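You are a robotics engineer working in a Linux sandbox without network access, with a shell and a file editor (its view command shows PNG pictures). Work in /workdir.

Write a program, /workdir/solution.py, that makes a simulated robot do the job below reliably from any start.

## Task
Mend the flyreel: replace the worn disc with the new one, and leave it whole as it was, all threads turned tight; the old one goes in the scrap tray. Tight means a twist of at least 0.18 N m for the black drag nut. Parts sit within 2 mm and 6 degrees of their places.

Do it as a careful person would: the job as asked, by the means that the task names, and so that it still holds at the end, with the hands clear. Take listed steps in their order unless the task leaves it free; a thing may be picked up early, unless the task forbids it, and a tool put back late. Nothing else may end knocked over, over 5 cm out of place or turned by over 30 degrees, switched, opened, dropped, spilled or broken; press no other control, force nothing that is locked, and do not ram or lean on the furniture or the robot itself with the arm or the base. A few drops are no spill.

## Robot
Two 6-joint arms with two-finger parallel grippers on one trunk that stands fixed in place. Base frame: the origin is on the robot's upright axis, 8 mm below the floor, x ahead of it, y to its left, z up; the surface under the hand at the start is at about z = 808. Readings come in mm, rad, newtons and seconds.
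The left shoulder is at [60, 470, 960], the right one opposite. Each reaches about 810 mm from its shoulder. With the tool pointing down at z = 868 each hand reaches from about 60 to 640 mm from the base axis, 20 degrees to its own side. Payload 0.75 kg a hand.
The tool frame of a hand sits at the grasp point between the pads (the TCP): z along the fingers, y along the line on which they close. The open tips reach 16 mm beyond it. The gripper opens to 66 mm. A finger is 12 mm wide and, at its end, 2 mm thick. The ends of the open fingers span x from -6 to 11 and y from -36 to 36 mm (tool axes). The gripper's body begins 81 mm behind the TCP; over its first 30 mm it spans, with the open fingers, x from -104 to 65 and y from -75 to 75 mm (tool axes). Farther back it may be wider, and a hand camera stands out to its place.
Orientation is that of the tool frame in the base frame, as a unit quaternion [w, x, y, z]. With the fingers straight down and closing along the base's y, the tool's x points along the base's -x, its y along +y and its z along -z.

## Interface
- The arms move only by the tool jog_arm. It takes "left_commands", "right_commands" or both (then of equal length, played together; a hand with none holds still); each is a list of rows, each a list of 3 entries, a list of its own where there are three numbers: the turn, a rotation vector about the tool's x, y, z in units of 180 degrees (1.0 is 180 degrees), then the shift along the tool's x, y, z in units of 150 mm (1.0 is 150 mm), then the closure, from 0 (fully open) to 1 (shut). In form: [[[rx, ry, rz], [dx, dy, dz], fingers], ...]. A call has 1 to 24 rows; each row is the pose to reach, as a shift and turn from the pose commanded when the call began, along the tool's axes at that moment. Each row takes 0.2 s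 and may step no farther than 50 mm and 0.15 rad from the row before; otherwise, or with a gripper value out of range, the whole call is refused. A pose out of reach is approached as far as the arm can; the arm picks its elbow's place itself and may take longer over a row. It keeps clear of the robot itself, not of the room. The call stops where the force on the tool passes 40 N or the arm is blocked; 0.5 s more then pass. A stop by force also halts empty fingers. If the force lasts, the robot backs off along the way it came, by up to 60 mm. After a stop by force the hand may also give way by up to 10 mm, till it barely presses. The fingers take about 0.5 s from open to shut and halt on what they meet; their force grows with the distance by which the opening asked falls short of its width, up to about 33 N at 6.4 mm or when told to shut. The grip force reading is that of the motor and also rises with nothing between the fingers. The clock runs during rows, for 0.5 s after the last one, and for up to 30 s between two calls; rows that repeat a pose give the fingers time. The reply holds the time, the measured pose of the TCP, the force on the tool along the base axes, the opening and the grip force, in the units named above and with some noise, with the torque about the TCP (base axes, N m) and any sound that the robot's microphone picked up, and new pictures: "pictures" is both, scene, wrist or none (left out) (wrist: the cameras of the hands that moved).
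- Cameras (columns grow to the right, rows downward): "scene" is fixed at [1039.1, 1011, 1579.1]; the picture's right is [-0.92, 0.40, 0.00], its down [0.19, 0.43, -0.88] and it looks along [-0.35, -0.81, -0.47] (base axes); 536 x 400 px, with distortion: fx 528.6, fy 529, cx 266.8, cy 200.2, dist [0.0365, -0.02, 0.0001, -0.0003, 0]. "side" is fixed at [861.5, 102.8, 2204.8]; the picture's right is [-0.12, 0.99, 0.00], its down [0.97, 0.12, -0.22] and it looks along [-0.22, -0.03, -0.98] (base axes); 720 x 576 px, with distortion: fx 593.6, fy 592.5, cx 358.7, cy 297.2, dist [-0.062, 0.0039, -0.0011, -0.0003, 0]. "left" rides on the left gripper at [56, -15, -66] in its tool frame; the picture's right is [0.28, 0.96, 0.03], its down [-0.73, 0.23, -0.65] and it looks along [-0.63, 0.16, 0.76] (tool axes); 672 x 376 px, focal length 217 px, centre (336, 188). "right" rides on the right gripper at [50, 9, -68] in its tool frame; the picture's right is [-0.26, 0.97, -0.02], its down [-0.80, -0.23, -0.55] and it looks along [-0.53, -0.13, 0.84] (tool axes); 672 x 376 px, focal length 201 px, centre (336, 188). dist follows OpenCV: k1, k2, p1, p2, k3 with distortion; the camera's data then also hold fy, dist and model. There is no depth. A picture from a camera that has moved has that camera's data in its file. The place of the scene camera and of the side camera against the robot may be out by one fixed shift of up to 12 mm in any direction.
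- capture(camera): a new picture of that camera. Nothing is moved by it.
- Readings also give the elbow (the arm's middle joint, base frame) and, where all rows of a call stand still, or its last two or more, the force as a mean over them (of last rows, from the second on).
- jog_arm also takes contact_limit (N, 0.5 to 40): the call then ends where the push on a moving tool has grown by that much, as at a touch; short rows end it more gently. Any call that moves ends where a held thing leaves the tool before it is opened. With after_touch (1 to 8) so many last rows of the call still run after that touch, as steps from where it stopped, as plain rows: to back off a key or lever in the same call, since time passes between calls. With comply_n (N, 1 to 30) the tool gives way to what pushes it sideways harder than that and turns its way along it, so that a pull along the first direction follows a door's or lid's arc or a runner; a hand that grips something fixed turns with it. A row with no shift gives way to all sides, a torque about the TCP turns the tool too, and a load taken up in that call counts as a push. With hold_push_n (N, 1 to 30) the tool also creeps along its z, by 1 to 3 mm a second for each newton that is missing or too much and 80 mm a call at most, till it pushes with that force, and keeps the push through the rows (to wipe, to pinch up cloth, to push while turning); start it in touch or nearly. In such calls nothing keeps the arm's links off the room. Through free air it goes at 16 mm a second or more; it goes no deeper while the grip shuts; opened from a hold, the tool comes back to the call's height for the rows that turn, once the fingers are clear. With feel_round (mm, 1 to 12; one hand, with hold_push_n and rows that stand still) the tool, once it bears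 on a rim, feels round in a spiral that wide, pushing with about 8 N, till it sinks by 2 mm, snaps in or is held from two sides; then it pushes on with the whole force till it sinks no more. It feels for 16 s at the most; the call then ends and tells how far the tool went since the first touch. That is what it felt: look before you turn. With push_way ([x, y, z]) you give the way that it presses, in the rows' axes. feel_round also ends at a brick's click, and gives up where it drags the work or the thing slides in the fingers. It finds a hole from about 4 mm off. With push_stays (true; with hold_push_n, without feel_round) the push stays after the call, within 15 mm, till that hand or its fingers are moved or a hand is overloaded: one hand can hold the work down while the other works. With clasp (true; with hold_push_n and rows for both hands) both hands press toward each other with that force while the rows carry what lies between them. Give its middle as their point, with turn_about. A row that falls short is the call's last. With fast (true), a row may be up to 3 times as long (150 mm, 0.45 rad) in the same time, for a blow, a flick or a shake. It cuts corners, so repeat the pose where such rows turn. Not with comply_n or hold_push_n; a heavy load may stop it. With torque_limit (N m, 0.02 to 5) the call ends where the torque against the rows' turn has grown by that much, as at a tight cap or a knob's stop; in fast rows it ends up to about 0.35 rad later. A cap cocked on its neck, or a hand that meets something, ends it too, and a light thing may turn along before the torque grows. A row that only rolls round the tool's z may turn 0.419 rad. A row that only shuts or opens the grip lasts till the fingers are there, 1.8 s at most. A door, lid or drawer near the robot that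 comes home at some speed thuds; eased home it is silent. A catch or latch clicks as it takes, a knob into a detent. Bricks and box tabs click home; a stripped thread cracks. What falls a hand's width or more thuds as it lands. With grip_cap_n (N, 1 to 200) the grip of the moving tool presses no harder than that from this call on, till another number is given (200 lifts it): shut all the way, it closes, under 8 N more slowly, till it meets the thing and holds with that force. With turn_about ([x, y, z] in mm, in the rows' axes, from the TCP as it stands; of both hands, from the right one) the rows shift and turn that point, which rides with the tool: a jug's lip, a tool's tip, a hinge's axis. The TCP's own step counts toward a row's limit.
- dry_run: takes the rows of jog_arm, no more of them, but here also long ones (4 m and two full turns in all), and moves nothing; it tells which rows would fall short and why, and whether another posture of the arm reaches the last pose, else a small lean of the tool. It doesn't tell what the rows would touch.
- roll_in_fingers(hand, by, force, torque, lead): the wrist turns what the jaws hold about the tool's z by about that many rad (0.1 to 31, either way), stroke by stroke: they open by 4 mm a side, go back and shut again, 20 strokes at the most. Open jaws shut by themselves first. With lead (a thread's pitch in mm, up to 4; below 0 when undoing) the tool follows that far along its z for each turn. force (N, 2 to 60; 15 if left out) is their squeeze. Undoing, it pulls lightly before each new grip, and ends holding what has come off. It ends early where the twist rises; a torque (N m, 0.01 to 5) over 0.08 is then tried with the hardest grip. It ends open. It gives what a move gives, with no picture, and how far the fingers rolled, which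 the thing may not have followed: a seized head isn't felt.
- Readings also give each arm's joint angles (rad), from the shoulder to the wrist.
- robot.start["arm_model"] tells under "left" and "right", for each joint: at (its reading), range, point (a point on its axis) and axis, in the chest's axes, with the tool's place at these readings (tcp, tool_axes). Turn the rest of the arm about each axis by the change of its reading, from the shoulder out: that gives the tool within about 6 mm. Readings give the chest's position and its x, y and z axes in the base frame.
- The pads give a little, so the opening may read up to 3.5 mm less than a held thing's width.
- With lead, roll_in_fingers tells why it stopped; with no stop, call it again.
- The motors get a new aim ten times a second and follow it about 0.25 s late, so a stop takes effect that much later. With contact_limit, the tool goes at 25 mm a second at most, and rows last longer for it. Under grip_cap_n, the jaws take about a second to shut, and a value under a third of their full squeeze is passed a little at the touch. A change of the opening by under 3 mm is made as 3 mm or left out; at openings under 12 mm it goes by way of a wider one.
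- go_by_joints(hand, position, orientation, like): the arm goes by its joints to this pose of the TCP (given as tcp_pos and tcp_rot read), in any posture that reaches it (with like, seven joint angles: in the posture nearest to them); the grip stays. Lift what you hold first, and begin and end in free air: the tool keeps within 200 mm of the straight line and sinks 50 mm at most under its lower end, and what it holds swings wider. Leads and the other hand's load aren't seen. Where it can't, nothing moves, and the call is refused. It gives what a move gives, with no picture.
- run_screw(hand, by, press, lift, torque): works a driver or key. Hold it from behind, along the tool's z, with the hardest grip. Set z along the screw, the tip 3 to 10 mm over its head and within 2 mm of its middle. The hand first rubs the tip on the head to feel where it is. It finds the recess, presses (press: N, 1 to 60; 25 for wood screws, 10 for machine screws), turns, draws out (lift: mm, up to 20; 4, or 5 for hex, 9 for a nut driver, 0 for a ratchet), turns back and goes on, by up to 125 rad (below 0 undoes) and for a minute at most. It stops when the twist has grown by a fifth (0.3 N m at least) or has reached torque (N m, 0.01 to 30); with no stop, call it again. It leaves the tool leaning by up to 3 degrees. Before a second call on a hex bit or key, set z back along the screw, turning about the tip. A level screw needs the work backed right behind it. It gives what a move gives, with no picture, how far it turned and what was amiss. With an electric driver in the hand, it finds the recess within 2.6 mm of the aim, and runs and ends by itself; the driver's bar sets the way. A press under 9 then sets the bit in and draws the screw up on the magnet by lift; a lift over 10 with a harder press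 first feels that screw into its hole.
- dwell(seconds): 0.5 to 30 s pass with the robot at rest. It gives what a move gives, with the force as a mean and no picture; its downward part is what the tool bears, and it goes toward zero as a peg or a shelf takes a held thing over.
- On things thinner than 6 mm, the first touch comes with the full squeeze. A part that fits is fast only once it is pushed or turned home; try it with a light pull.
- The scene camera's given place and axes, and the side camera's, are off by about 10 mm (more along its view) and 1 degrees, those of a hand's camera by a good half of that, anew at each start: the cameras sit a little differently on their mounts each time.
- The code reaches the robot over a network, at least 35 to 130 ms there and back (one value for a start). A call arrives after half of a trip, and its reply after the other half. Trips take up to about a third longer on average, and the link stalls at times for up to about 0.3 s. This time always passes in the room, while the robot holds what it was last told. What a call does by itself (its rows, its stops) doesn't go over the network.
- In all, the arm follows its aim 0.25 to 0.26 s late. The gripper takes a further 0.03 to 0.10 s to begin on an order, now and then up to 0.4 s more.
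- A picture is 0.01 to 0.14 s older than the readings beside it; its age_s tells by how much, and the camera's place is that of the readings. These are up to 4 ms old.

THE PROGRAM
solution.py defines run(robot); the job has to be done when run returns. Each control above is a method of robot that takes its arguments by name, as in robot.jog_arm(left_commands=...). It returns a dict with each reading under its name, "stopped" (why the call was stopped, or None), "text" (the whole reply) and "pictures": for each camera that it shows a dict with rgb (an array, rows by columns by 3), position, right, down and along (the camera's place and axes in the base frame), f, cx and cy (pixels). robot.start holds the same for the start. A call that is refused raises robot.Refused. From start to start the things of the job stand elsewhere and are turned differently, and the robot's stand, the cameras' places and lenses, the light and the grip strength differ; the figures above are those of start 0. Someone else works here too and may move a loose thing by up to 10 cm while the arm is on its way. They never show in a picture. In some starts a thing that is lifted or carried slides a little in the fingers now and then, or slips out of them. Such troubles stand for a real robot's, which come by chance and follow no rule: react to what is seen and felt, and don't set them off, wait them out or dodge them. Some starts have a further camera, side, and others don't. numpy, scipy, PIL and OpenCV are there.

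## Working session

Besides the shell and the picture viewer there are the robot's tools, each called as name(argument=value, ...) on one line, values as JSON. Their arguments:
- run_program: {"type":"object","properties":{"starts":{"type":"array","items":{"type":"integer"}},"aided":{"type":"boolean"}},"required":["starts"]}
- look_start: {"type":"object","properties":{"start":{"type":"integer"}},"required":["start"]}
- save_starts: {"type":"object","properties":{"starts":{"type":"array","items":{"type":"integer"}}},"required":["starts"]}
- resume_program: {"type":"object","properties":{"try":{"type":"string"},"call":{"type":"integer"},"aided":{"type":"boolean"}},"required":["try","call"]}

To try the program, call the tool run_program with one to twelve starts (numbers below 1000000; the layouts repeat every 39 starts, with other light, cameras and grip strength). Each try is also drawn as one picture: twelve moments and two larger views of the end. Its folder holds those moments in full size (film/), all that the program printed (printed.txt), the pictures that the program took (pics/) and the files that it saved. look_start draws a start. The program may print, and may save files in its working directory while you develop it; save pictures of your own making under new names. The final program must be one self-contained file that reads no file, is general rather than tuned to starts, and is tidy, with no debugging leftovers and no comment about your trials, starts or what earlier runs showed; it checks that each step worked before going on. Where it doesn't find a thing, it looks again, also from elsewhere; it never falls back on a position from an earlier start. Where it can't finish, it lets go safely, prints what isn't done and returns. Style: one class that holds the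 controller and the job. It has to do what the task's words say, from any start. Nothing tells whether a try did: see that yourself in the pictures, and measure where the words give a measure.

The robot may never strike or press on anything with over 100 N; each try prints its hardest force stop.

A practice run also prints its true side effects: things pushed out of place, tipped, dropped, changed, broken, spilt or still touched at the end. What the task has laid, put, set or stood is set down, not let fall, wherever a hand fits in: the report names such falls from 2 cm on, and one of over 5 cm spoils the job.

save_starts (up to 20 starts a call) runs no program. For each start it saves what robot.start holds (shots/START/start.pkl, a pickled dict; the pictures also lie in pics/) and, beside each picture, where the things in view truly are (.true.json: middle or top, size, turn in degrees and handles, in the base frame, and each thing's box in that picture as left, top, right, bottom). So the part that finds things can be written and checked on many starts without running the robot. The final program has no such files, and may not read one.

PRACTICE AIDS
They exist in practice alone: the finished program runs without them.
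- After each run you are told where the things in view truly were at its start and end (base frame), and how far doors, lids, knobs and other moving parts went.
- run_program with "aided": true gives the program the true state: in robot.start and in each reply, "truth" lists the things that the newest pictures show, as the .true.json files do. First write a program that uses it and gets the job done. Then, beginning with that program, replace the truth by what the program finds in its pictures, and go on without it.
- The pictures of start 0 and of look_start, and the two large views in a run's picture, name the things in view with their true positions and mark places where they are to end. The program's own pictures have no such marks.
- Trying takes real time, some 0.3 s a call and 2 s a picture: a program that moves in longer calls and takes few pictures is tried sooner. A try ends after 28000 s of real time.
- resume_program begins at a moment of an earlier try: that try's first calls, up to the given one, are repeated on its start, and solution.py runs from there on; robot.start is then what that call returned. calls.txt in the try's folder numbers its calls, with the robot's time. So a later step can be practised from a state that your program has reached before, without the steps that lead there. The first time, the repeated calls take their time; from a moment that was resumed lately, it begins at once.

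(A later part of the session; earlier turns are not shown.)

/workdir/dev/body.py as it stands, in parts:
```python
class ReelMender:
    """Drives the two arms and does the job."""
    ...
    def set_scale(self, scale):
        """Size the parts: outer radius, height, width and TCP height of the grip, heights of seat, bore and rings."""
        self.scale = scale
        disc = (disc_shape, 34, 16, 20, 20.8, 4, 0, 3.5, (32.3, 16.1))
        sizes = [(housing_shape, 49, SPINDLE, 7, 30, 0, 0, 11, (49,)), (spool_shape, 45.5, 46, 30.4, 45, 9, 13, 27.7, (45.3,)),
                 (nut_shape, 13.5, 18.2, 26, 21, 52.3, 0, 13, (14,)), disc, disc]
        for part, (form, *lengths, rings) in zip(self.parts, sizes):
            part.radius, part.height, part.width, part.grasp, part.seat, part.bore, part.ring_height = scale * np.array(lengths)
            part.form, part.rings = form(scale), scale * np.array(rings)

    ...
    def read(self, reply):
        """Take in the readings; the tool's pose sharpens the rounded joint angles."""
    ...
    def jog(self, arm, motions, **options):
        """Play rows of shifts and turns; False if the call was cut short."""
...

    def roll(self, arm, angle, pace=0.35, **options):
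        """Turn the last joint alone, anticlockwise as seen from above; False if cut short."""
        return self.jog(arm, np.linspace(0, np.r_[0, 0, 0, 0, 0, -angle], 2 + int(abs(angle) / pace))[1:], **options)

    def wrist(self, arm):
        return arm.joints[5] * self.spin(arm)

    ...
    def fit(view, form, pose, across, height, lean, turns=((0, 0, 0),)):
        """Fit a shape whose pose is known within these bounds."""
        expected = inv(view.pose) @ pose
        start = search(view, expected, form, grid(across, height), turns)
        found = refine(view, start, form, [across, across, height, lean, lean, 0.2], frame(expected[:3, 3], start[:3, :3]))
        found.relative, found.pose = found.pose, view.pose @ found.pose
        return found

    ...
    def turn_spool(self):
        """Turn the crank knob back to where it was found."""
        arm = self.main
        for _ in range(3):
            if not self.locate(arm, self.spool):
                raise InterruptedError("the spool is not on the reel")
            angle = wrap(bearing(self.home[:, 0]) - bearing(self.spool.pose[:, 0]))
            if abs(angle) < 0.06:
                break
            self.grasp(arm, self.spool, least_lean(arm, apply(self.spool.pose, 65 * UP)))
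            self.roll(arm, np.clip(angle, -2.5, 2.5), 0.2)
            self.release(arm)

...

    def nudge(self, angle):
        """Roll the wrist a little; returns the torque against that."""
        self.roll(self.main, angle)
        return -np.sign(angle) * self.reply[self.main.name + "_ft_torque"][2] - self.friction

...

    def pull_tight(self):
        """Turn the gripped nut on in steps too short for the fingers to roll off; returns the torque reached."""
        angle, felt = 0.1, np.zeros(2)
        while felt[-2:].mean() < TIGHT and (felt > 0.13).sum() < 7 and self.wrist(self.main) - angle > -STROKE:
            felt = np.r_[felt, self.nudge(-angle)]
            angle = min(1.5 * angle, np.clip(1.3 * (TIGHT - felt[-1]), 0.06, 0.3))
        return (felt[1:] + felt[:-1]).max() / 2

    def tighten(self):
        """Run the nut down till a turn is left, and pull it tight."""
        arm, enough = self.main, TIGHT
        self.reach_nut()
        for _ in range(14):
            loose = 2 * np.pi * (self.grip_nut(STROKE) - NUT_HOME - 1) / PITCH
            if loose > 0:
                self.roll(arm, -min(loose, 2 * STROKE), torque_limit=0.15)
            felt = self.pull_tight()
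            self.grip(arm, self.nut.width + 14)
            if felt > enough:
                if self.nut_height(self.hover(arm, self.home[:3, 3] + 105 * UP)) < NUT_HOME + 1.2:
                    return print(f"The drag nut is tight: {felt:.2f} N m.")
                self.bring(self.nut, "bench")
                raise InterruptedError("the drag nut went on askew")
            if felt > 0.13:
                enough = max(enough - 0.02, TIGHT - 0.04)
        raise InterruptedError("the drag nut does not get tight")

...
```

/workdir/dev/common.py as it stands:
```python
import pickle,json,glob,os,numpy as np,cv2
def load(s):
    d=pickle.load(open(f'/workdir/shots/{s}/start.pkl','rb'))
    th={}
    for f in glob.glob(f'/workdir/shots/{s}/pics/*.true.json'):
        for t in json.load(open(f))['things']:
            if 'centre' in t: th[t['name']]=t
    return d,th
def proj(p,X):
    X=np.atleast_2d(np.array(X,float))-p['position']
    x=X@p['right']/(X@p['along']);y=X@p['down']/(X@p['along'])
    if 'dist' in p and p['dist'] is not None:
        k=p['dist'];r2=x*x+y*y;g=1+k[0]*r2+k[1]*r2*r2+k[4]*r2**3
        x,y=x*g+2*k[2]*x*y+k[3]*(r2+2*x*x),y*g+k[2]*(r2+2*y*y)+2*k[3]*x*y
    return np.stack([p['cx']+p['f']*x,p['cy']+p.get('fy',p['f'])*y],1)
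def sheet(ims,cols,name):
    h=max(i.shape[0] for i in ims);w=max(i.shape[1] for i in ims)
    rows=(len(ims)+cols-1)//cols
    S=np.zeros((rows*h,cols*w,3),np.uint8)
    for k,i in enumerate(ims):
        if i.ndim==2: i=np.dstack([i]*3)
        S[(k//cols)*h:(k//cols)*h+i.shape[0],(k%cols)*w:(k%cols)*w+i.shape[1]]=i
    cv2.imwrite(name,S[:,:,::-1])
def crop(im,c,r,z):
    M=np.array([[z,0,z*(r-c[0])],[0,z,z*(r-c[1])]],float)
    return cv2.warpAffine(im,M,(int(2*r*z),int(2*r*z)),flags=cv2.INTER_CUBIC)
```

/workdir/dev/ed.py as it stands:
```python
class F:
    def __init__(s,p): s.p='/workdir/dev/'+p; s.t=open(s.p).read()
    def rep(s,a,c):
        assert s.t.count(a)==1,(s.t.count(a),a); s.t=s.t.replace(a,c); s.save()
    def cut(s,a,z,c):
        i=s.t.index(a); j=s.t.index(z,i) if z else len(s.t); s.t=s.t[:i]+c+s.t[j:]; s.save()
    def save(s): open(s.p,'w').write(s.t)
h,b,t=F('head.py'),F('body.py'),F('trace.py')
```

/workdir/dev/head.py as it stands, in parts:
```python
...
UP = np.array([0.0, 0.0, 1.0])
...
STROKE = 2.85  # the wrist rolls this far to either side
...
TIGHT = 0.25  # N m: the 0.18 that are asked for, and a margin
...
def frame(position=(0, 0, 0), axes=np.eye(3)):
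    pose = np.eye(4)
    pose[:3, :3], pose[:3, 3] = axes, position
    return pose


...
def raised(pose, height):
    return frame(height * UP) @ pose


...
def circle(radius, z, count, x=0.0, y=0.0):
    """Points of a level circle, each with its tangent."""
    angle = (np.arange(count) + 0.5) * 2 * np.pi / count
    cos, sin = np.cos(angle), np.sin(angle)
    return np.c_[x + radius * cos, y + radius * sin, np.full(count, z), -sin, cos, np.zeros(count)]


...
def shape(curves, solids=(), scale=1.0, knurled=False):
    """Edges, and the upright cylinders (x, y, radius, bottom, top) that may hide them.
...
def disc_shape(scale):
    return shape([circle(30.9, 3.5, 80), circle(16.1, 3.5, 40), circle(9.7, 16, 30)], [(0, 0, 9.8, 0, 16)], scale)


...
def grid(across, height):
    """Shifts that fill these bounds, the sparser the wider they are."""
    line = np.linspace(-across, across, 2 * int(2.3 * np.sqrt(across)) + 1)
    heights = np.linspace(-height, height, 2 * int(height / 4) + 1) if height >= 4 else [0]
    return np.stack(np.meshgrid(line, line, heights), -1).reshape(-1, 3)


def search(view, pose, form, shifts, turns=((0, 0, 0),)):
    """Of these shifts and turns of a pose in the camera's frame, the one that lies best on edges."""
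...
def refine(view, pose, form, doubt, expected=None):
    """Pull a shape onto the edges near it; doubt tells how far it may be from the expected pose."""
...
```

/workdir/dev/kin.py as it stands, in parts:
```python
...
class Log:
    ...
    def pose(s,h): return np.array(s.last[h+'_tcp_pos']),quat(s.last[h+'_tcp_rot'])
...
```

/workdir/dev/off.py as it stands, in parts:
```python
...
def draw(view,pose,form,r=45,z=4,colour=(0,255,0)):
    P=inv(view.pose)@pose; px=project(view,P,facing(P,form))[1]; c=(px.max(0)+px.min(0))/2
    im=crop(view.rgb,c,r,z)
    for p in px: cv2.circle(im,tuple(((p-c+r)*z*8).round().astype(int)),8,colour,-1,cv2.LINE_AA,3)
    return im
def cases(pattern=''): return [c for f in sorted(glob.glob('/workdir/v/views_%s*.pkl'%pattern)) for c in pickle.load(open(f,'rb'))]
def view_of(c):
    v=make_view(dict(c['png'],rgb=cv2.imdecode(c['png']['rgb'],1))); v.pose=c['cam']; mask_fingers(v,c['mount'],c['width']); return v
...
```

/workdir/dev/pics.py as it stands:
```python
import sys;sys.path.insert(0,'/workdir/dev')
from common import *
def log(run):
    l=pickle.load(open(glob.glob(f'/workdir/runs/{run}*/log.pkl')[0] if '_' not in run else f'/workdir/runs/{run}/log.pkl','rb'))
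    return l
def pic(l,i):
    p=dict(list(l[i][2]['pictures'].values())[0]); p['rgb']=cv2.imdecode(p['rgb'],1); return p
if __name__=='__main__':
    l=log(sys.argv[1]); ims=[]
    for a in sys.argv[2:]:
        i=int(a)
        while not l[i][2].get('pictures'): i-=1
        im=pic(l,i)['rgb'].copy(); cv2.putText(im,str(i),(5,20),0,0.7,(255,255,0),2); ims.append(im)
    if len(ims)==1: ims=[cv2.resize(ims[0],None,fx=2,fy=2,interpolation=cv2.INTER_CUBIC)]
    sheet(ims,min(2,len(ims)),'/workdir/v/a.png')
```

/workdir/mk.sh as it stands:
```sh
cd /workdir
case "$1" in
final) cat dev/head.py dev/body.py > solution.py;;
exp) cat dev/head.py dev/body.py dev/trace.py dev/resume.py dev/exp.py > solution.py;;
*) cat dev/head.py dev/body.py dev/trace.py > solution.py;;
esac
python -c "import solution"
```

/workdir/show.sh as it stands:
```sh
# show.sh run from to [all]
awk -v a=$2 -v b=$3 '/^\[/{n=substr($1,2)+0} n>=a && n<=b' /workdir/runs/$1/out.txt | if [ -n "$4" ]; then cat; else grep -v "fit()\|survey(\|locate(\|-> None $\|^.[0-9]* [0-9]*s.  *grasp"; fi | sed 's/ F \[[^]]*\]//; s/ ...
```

```bash
cd /workdir; python - <<'E'
import pickle,numpy as np
for f in pickle.load(open('runs/033_start14/fits.pkl','rb')):
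    if f[1]=='spool' and f[0]>380: print(f[0],f[3][:3,3].round(1),'yaw %.1f'%np.degrees(np.arctan2(f[3][1,0],f[3][0,0])),np.degrees(f[3][:2,2]).round(1))
E
python dev/pics.py 033_start14 514 541 575 595
```

```text
384 [425.1  -8.9 825.9] yaw 11.4 [0.2 0.2]
398 [425.8  -8.1 824.9] yaw 11.6 [ 0.4 -0.2]
411 [426.2  -8.  826.6] yaw 11.6 [-0.1  0.2]
424 [426.2  -7.5 825.7] yaw 10.9 [-0.4  0.4]
455 [426.4  -7.1 826.3] yaw 10.5 [-0.4  0. ]
476 [425.9  -8.3 825.9] yaw 10.8 [-0.3  0.1]
487 [425.8  -7.6 825.6] yaw 10.5 [-0.5  0.3]
496 [426.6  -8.  825.7] yaw 10.4 [-0.6  0.2]
514 [426.5  -7.6 825.9] yaw 8.9 [-0.6  0.3]
541 [426.9  -7.4 825.7] yaw 9.1 [-0.9  0.4]
575 [427.8  -9.5 825.9] yaw 9.2 [-0.2 -0. ]
595 [426.9  -9.1 825.5] yaw 1.0 [0.3 0.2]
```

View /workdir/v/a.png

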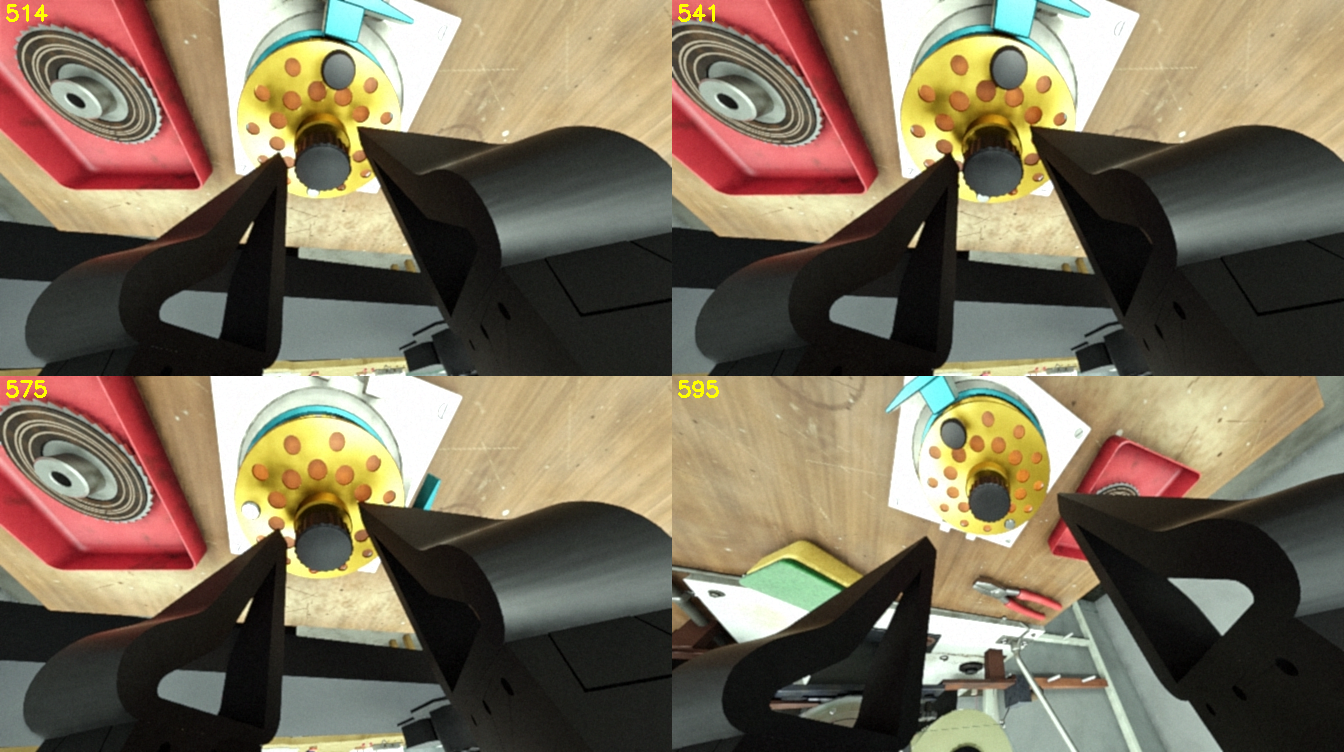

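```bash
cd /workdir/dev; cat > fin.py <<'E'
from pics import *
import re
for d in sorted(glob.glob('/workdir/runs/%s*'%sys.argv[1])):
    T=open(d+'/out.txt').read(); l=log(d.split('/')[-1])
    try:
        s,z=re.findall(r'calibrate\(left\) -> None scale (\S+) spool \[ *\S+ +\S+ +([\d.]+)',T)[-1]
        n0,tz=re.findall(r'\[(\d+)\] +grip_nut\(2.85.*?\) -> \S+ at \[ *\S+ +\S+ +([\d.]+)',T)[-1]; n1=re.findall(r'\[(\d+)\] +pull_tight',T)[-1]
    except IndexError: continue
    n0,n1=int(n0),int(n1); h='left' if 'left_commands' in l[n0][1] else 'right'
    Z=[l[i][2][h+'_tcp_pos'][2] for i in range(n0-1,n1+1)]; F=[l[i][2][h+'_ft_force'][2] for i in range(n0,n1+1)]
    print(d[-12:],'clear %.1f creep %.1f Fz %.1f n %d'%(float(tz)-15.5-float(z)-38.9*float(s)+Z[-1]-Z[1],Z[-1]-Z[1],np.mean(F),n1-n0),[l[i][2][h+'_ft_torque'][2] for i in range(max(n0+1,n1-7),n1+1)])
E
python fin.py 033; python fin.py 032
```

```text
/033_start11 clear 4.8 creep -0.2 Fz 8.0 n 6 [0.01, 0.12, 0.11, 0.18, 0.24, 0.31]
/033_start14 clear 4.4 creep -0.2 Fz 8.5 n 9 [0.18, 0.25, 0.13, 0.2, 0.29, 0.11, 0.17, 0.15]
/033_start20 clear 5.4 creep -0.6 Fz 7.4 n 21 [0.08, 0.07, 0.07, 0.1, 0.2, 0.22, 0.25, 0.29]
/033_start21 clear 7.4 creep -0.1 Fz 8.8 n 5 [0.03, 0.13, 0.18, 0.24, 0.32]
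/033_start22 clear 4.3 creep -0.2 Fz 8.7 n 4 [0.11, 0.13, 0.26, 0.3]
/033_start23 clear 3.9 creep -0.5 Fz 7.1 n 13 [0.01, 0.02, 0.05, 0.1, 0.18, 0.24, 0.27, 0.3]
/033_start24 clear 4.6 creep -1.1 Fz 12.5 n 14 [0.05, 0.1, 0.07, 0.11, 0.19, 0.24, 0.25, 0.3]
/033_start25 clear 5.0 creep -0.7 Fz 8.7 n 15 [0.09, 0.07, 0.18, 0.21, 0.25, 0.12, 0.26, 0.3]
/033_start26 clear 6.1 creep -1.1 Fz 7.3 n 20 [0.05, 0.02, 0.05, 0.05, 0.1, 0.21, 0.25, 0.29]
/033_start27 clear 6.9 creep -1.5 Fz 9.8 n 24 [0.04, 0.03, 0.07, 0.17, 0.26, 0.22, 0.25, 0.32]
/033_start33 clear 2.2 creep -0.6 Fz 8.4 n 17 [0.01, 0.06, 0.11, 0.12, 0.16, 0.19, 0.28, 0.3]
/033_start38 clear 5.6 creep -1.3 Fz 8.3 n 21 [-0.01, 0.02, 0.07, 0.14, 0.22, 0.24, 0.29, 0.25]
/032_start11 clear 6.9 creep -0.4 Fz 8.8 n 7 [0.02, 0.05, 0.01, 0.1, 0.23, 0.27, 0.35]
/032_start15 clear 4.4 creep -0.6 Fz 9.1 n 16 [0.05, 0.06, 0.04, 0.08, 0.21, 0.25, 0.27, 0.34]
/032_start16 clear 5.6 creep -1.3 Fz 11.4 n 16 [0.08, 0.03, 0.03, 0.14, 0.19, 0.23, 0.25, 0.28]
/032_start18 clear 2.3 creep -0.9 Fz 10.1 n 16 [0.04, 0.02, 0.05, 0.1, 0.23, 0.23, 0.27, 0.32]
/032_start19 clear 3.8 creep -0.7 Fz 10.1 n 16 [0.08, 0.06, 0.03, 0.11, 0.26, 0.24, 0.27, 0.36]
/032_start24 clear 4.2 creep -1.4 Fz 7.8 n 15 [0.08, 0.06, 0.06, 0.08, 0.19, 0.2, 0.27, 0.32]
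/032_start30 clear 1.1 creep -1.1 Fz 8.7 n 17 [0.06, 0.03, 0.03, 0.03, 0.12, 0.15, 0.25, 0.33]
/032_start33 clear 3.1 creep -0.8 Fz 9.3 n 15 [0.02, 0.02, 0.05, 0.06, 0.17, 0.2, 0.25, 0.3]
/032_start38 clear 1.8 creep -3.9 Fz 4.5 n 17 [0.04, 0.04, 0.0, 0.02, 0.11, 0.13, 0.25, 0.29]
s/032_start7 clear 5.0 creep -0.5 Fz 10.0 n 14 [0.06, 0.01, 0.05, 0.04, 0.03, 0.14, 0.26, 0.3]
s/032_start9 clear 8.7 creep -0.8 Fz 9.1 n 19 [0.0, 0.0, 0.02, 0.02, 0.07, 0.18, 0.27, 0.29]
```

```bash
cd /workdir/dev; python - <<'E'
from ed import *
b.rep('(nut_shape, 13.5, 18.2, 26, 21, 52.3','(nut_shape, 13.5, 18.2, 26, 21.7, 52.3')
b.cut('''    def roll(''','''    def wrist(''','''    def roll(self, arm, angle, pace=0.35, push=0.0, **options):
        """Turn the last joint alone, anticlockwise as seen from above, and push on by some mm; False if cut short."""
        return self.jog(arm, np.linspace(0, np.r_[0, 0, push, 0, 0, -angle], 2 + int(abs(angle) / pace))[1:], **options)

''')
b.rep('''    def nudge(self, angle):
        """Roll the wrist a little; returns the torque against that."""
        self.roll(self.main, angle)
''','''    def nudge(self, angle, push=0.0):
        """Roll the wrist a little; returns the torque against that."""
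        self.roll(self.main, angle, push=push)
''')
b.cut('''    def pull_tight(''','''    def tighten(''','''    def pull_tight(self):
        """Turn the gripped nut on in short steps, pressing the reel into its jig; returns the torque reached."""
        angle, felt, firm = 0.1, np.zeros(2), 0
        while felt[-2:].mean() < TIGHT and firm < 8 and self.wrist(self.main) - angle > -STROKE:
            felt = np.r_[felt, self.nudge(-angle, 3 / firm if felt[-1] > 0.09 else 0)]
            angle = min(1.5 * angle, np.clip(1.2 * (TIGHT - felt[-1]), 0.06, 0.3))
            firm += felt[-1] > 0.09
        return (felt[1:] + felt[:-1]).max() / 2

''')
b.rep("if abs(angle) < 0.06:","if abs(angle) < 0.05:")
E
cd ..; sh mk.sh; sh show.sh 033_start20 275 312 all | cut -c1-150; sh show.sh 033_start11 260 285 all | cut -c1-150
```

```text
[277] fit() -> share 0.92 seen 1.00 [452.4 65.9 811.5] tilt 0.2 
[277 358s] carry(new disc, reel)
[281] fit() -> share 0.72 seen 1.00 [ 401.2 -102.3 815.5] tilt 0.7 
[281] sight_reel(.) -> None [-2.2 -1.1 1.6] tcp 918.4 tilt 0.7
[281 368s] locate(right, new disc)
[284] fit() -> share 0.69 seen 1.00 [ 331.4 -257.5 815.9] tilt 0.7 
[284 371s] grasp(right, new disc, 0.00)
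[287] fit() -> share 0.47 seen 0.85 [ 331.3 -257.9 812.7] tilt 1.0 
[287] grasp(right, new disc, 0.00) !!! ('the new disc is no longer under the hand')
 TRUE new 335,-260,814 y-79 t0; spool 428,-233,829 y-17 t0; nut 296,-138,815 y110 t0; worn 454,62,818 y-149 t0; frame 412,-106,841 y178 t0; tray 455,5
Trouble: the new disc is no longer under the hand
[288 374s] empty_hand()
 TRUE new 335,-260,814 y-79 t0; spool 428,-233,829 y-17 t0; nut 296,-138,815 y110 t0; worn 454,62,818 y-149 t0; frame 412,-106,841 y178 t0; tray 455,5
[288] empty_hand() -> None 
[289 374s] carry(new disc, reel)
[293] fit() -> share 0.67 seen 1.00 [ 401.3 -102.2 815.5] tilt 1.2 
[293] sight_reel(.) -> None [-2.1 -0.9 1.5] tcp 916.6 tilt 1.2
[293 380s] locate(right, new disc)
[296] fit() -> share 0.65 seen 1.00 [ 331.9 -258.1 814.6] tilt 0.6 
[296 384s] grasp(right, new disc, 0.00)
[299] fit() -> share 0.46 seen 0.84 [ 332.5 -257.9 811.7] tilt 0.5 
[299] grasp(right, new disc, 0.00) !!! ('the new disc is no longer under the hand')
 TRUE new 335,-260,814 y-79 t0; spool 428,-233,829 y-17 t0; nut 296,-138,815 y110 t0; worn 454,62,818 y-149 t0; frame 412,-106,841 y178 t0; tray 455,5
Trouble: the new disc is no longer under the hand
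[300 386s] empty_hand()
 TRUE new 335,-260,814 y-79 t0; spool 428,-233,829 y-17 t0; nut 296,-138,815 y110 t0; worn 454,62,818 y-149 t0; frame 412,-106,841 y178 t0; tray 455,5
[300] empty_hand() -> None 
[301 386s] carry(new disc, reel)
[305] fit() -> share 0.72 seen 1.00 [ 401.2 -102.4 815.7] tilt 0.6 
[305] sight_reel(.) -> None [-2.2 -1.2 1.7] tcp 915.5 tilt 0.6
[305 392s] locate(right, new disc)
[308] fit() -> share 0.68 seen 1.00 [ 332.5 -258. 812.9] tilt 0.2 
[308 395s] grasp(right, new disc, 0.00)
[311] fit() -> share 0.56 seen 0.83 [ 332.2 -257.9 811.5] tilt 0.6 
[262] fit() -> share 0.92 seen 1.00 [371.1 128.8 800. ] tilt 0.4 
[262 328s] carry(new disc, reel)
[265] fit() -> share 0.62 seen 1.00 [430.1 -18.7 803.5] tilt 1.2 
[265] sight_reel(.) -> None [-2.5 -2.5 1.3] tcp 906.9 tilt 1.2
[265 336s] locate(right, new disc)
[268] fit() -> share 0.62 seen 1.00 [ 394.9 -180. 806.4] tilt 0.5 
[268 339s] grasp(right, new disc, 0.19)
[271] fit() -> share 0.48 seen 0.93 [ 395.6 -179.7 801.9] tilt 0.8 
[271] grasp(right, new disc, 0.19) !!! ('the new disc is no longer under the hand')
 TRUE new 395,-181,805 y76 t0; spool 487,-141,821 y-9 t0; nut 323,-24,806 y-89 t0; worn 366,126,809 y-171 t0; frame 437,-19,832 y-175 t0; tray 368,126
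Trouble: the new disc is no longer under the hand
[272 341s] empty_hand()
 TRUE new 395,-181,805 y76 t0; spool 487,-141,821 y-9 t0; nut 323,-24,806 y-89 t0; worn 366,126,809 y-171 t0; frame 437,-19,832 y-175 t0; tray 368,126
[272] empty_hand() -> None 
[273 341s] carry(new disc, reel)
[277] fit() -> share 0.64 seen 1.00 [430.3 -18.5 803.4] tilt 1.5 
[277] sight_reel(.) -> None [-2.3 -2.3 1.2] tcp 906.4 tilt 1.5
[277 347s] locate(right, new disc)
[280] fit() -> share 0.58 seen 1.00 [ 396. -179.8 804.4] tilt 0.1 
[280 350s] grasp(right, new disc, 0.19)
[283] fit() -> share 0.86 seen 0.94 [ 397.7 -178.1 798.2] tilt 1.0 
```

```bash
cd /workdir/dev; cat mkviews.py; BODY=body_033.py python mkviews.py 033 >/dev/null; ls ../v/views_*|wc -l; cat > dv.py <<'E'
from off import *
C=[c for c in cases('033') if c['name']=='new disc']
ims=[]
for r,n in (('20',284),('20',287),('11',268),('11',271),('11',283),('22',None)):
    c=next(c for c in C if c['run']=='033_start'+r and n in(None,c['n'])); v=view_of(c)
    ims.append(draw(v,c['pose'],disc_shape(c['scale']),72,3))
sheet(ims,3,'/workdir/v/a.png')
E
python dv.py
```

```text
# store calibrated views of all logged fits of a batch: /tmp/views_<run>.pkl
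import sys,re; sys.path.insert(0,'/workdir/dev')
from off import *
for d in sorted(glob.glob('/workdir/runs/%s*'%sys.argv[1])):
    run=d.split('/')[-1]; m=rebuild(run); F=pickle.load(open(d+'/fits.pkl','rb')); out=[]
    for n,name,args,pose,share,caller in F:
        if n<55 or m.log[n][0]!='capture' or m.log[n][1]['camera']=='side': continue
        v=view_at(m,n)
        out.append(dict(run=run,n=n,name=name,args=args,pose=pose,share=share,caller=caller,png=list(m.log[n][2]['pictures'].values())[0],cam=v.pose,mount=v.arm.mount,width=v.arm.width,scale=m.scale,home=m.home))
    pickle.dump(out,open('/workdir/v/views_%s.pkl'%run,'wb'))
24
```

View /workdir/v/a.png

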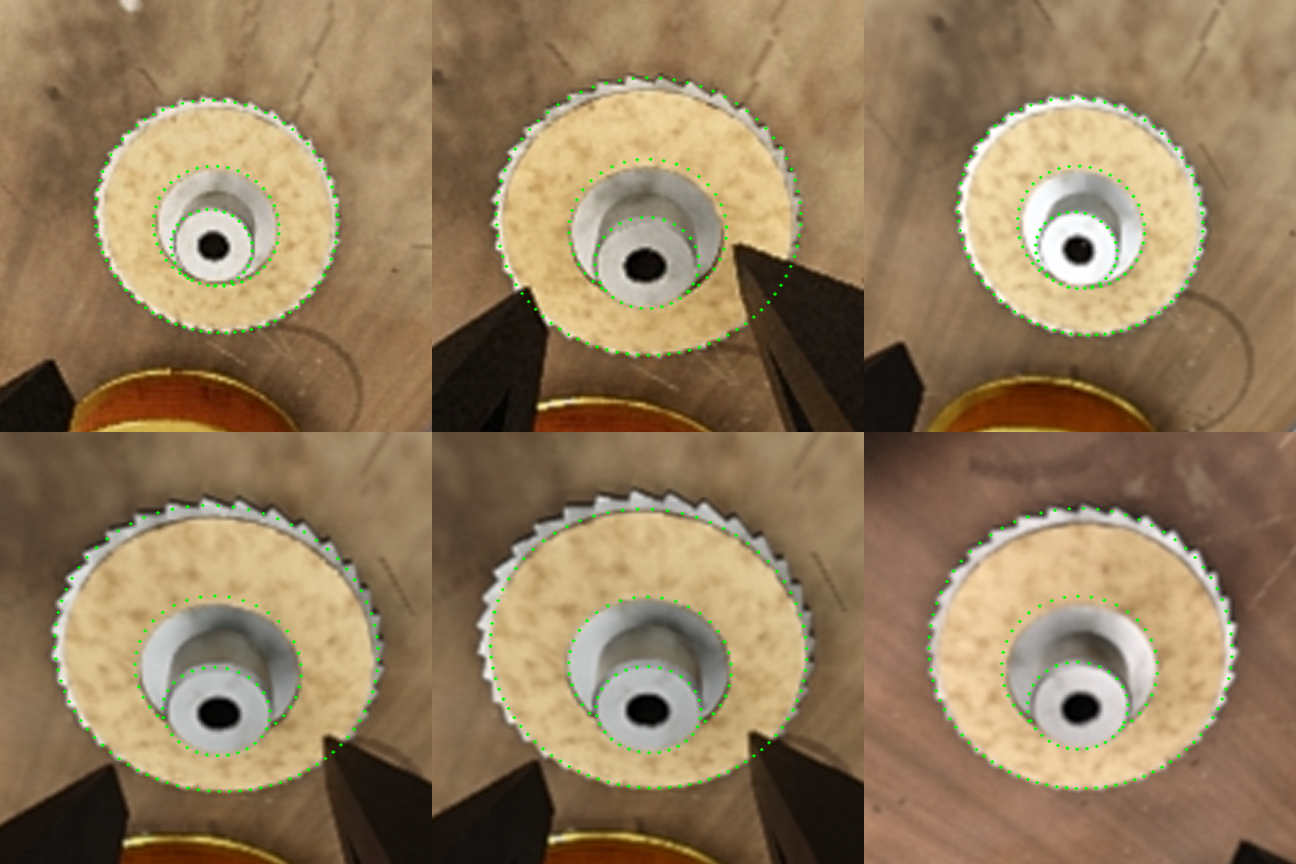

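```bash
cd /workdir/dev; cat > dv2.py <<'E'
from off import *
C=[c for c in cases('03') if 'disc' in c['name'] and c['share']>.4 and not (c['run']=='030_start7' and c['n']>300)]
V=[view_of(c) for c in C]
def multi(view, form, pose, across, height, lean, turns=((0,0,0),)):
    expected = inv(view.pose) @ pose; out=[]
    for z in (np.linspace(-height, height, 2 * int(height / 4) + 1) if height >= 4 else [0]):
        start = search(view, expected, form, grid(across, 0)+z*UP, turns)
        out.append(refine(view, start, form, [across, across, height, lean, lean, 0.2], frame(expected[:3, 3], start[:3, :3])))
    f=max(out,key=lambda f:f.share); f.pose=view.pose@f.pose; return f
def test(name,mk,fit=ReelMender.fit):
    R={}
    for c,v in zip(C,V):
        a=list(c['args']); h=c['home']; onreel=norm((c['pose']-h)[:2,3])<9
        kind=c['name'][:3]+(' held' if c['caller']=='check_hold' else ' reel' if onreel else ' down')
        z0=h[2,3]+4*c['scale'] if onreel else h[2,3]-6
        if kind=='new down': a[0]=raised(a[0],z0+(c['n']%3)*3-a[0][2,3])
        f=fit(v,mk(c['scale']),*a)
        R.setdefault(kind,[]).append([f.share,f.pose[2,3]-(c['pose'][2,3] if 'held' in kind else z0)])
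    print(name,' | '.join('%s %.2f/%.2f z %.1f+-%.1f'%(k,np.median(np.array(r)[:,0]),np.min(np.array(r)[:,0]),np.median(np.array(r)[:,1]),np.array(r)[:,1].std()) for k,r in sorted(R.items())))
def mk(a,b,c,d,rb=3.3): return lambda s: shape([circle(30.9,3.5,a),circle(16.1,3.5,b),circle(9.7,16,c)]+([circle(rb,16,d)] if d else []),[(0,0,9.8,0,16)],s)
test('base',mk(80,40,30,0)); test('multi',mk(80,40,30,0),multi)
test('40/60/40',mk(40,60,40,0)); test('+bore',mk(40,60,40,14)); test('m+40/60/40',mk(40,60,40,0),multi); test('m+bore',mk(50,60,36,14),multi)
E
python dv2.py
```

```text
base new down 0.80/0.53 z 1.9+-3.0 | new held 0.82/0.72 z 0.0+-0.0 | new reel 0.70/0.56 z 4.2+-1.5 | wor down 0.92/0.50 z 4.2+-3.1 | wor held 0.87/0.42 z 0.0+-0.0 | wor reel 0.85/0.59 z 0.8+-0.5
multi new down 0.81/0.53 z 1.8+-2.9 | new held 0.82/0.72 z 0.0+-0.2 | new reel 0.77/0.67 z 2.9+-0.9 | wor down 0.94/0.58 z 4.1+-2.2 | wor held 0.87/0.71 z 0.0+-0.4 | wor reel 0.85/0.60 z 0.8+-0.5
40/60/40 new down 0.83/0.46 z 0.6+-1.5 | new held 0.78/0.62 z -0.2+-0.3 | new reel 0.76/0.69 z 2.9+-0.7 | wor down 0.93/0.54 z 4.1+-2.2 | wor held 0.80/0.48 z 0.0+-0.2 | wor reel 0.82/0.42 z 0.8+-0.5
+bore new down 0.77/0.14 z 0.7+-1.4 | new held 0.68/0.55 z -0.2+-0.4 | new reel 0.68/0.63 z 3.0+-0.8 | wor down 0.87/0.55 z 4.1+-2.1 | wor held 0.72/0.51 z 0.0+-1.2 | wor reel 0.74/0.33 z 0.8+-0.6
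m+40/60/40 new down 0.85/0.46 z 0.6+-1.5 | new held 0.80/0.62 z -0.3+-0.3 | new reel 0.77/0.69 z 3.0+-0.7 | wor down 0.93/0.54 z 4.0+-2.2 | wor held 0.80/0.54 z 0.0+-0.3 | wor reel 0.82/0.42 z 0.8+-0.5
m+bore new down 0.77/0.29 z 1.2+-1.8 | new held 0.69/0.58 z -0.1+-0.2 | new reel 0.71/0.64 z 2.9+-0.8 | wor down 0.89/0.50 z 4.1+-2.2 | wor held 0.73/0.56 z 0.1+-0.5 | wor reel 0.75/0.42 z 0.8+-0.5
```

```bash
cd /workdir/dev; cat > dv3.py <<'E'
from off import *
for nm in ('new disc','worn disc'):
    C=[c for c in cases('033') if c['name']==nm and c['share']>.4][::2]
    V=[view_of(c) for c in C]
    def mk(p,s): return shape([circle(p[0],p[3],50),circle(p[1],p[3],50),circle(p[2],16,36),circle(p[4],16,14)],[(0,0,p[2]+.1,0,16)],s)
    P=[ReelMender.fit(v,shape([circle(30.9,3.5,20),circle(16.1,3.5,60),circle(9.7,16,40)],[(0,0,9.8,0,16)],c['scale']),c['pose'],3,8,.015).relative for c,v in zip(C,V)]
    def run(p): return [refine(v,x,mk(p,c['scale']),[3,3,4,.015,.015,.2]) for c,v,x in zip(C,V,P)]
    def sc(p): return np.mean([f.share+0.02*np.log(f.information[0,0]) for f in run(p)])
    p=np.array([30.9,16.1,9.7,3.5,3.5])
    for it in range(2):
        for k,d in ((4,.3),(3,.5),(1,.2),(2,.2)):
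            o=np.arange(-3,4)*d; s=[sc(p+np.eye(5)[k]*x) for x in o]; p[k]+=o[np.argmax(np.convolve(s,[1,2,1],'valid'))+1]
            if it: print(k,p[k],np.array(s)*100)
    print(nm,p)
E
python dv3.py
```

```text
4 4.1 [88.36 91.04 96.36 97.52 94.44 89.73 87.02]
3 4.5 [84.57 89.93 94.77 97.52 95.73 92.79 86.54]
1 16.3 [88.1  93.95 97.14 97.52 94.89 88.36 80.57]
2 9.5 [84.67 91.61 95.97 97.52 96.46 92.8  89.18]
new disc [30.9 16.3  9.5  4.5  4.1]
4 4.1 [81.92 84.24 87.87 88.79 86.88 82.25 79.93]
3 3.5 [78.05 83.64 88.33 88.79 87.09 82.91 77.06]
1 15.900000000000002 [77.25 83.32 87.81 88.79 88.02 84.58 80.25]
2 9.5 [77.55 82.91 87.54 88.79 89.02 85.35 82.88]
worn disc [30.9 15.9  9.5  3.5  4.1]
```

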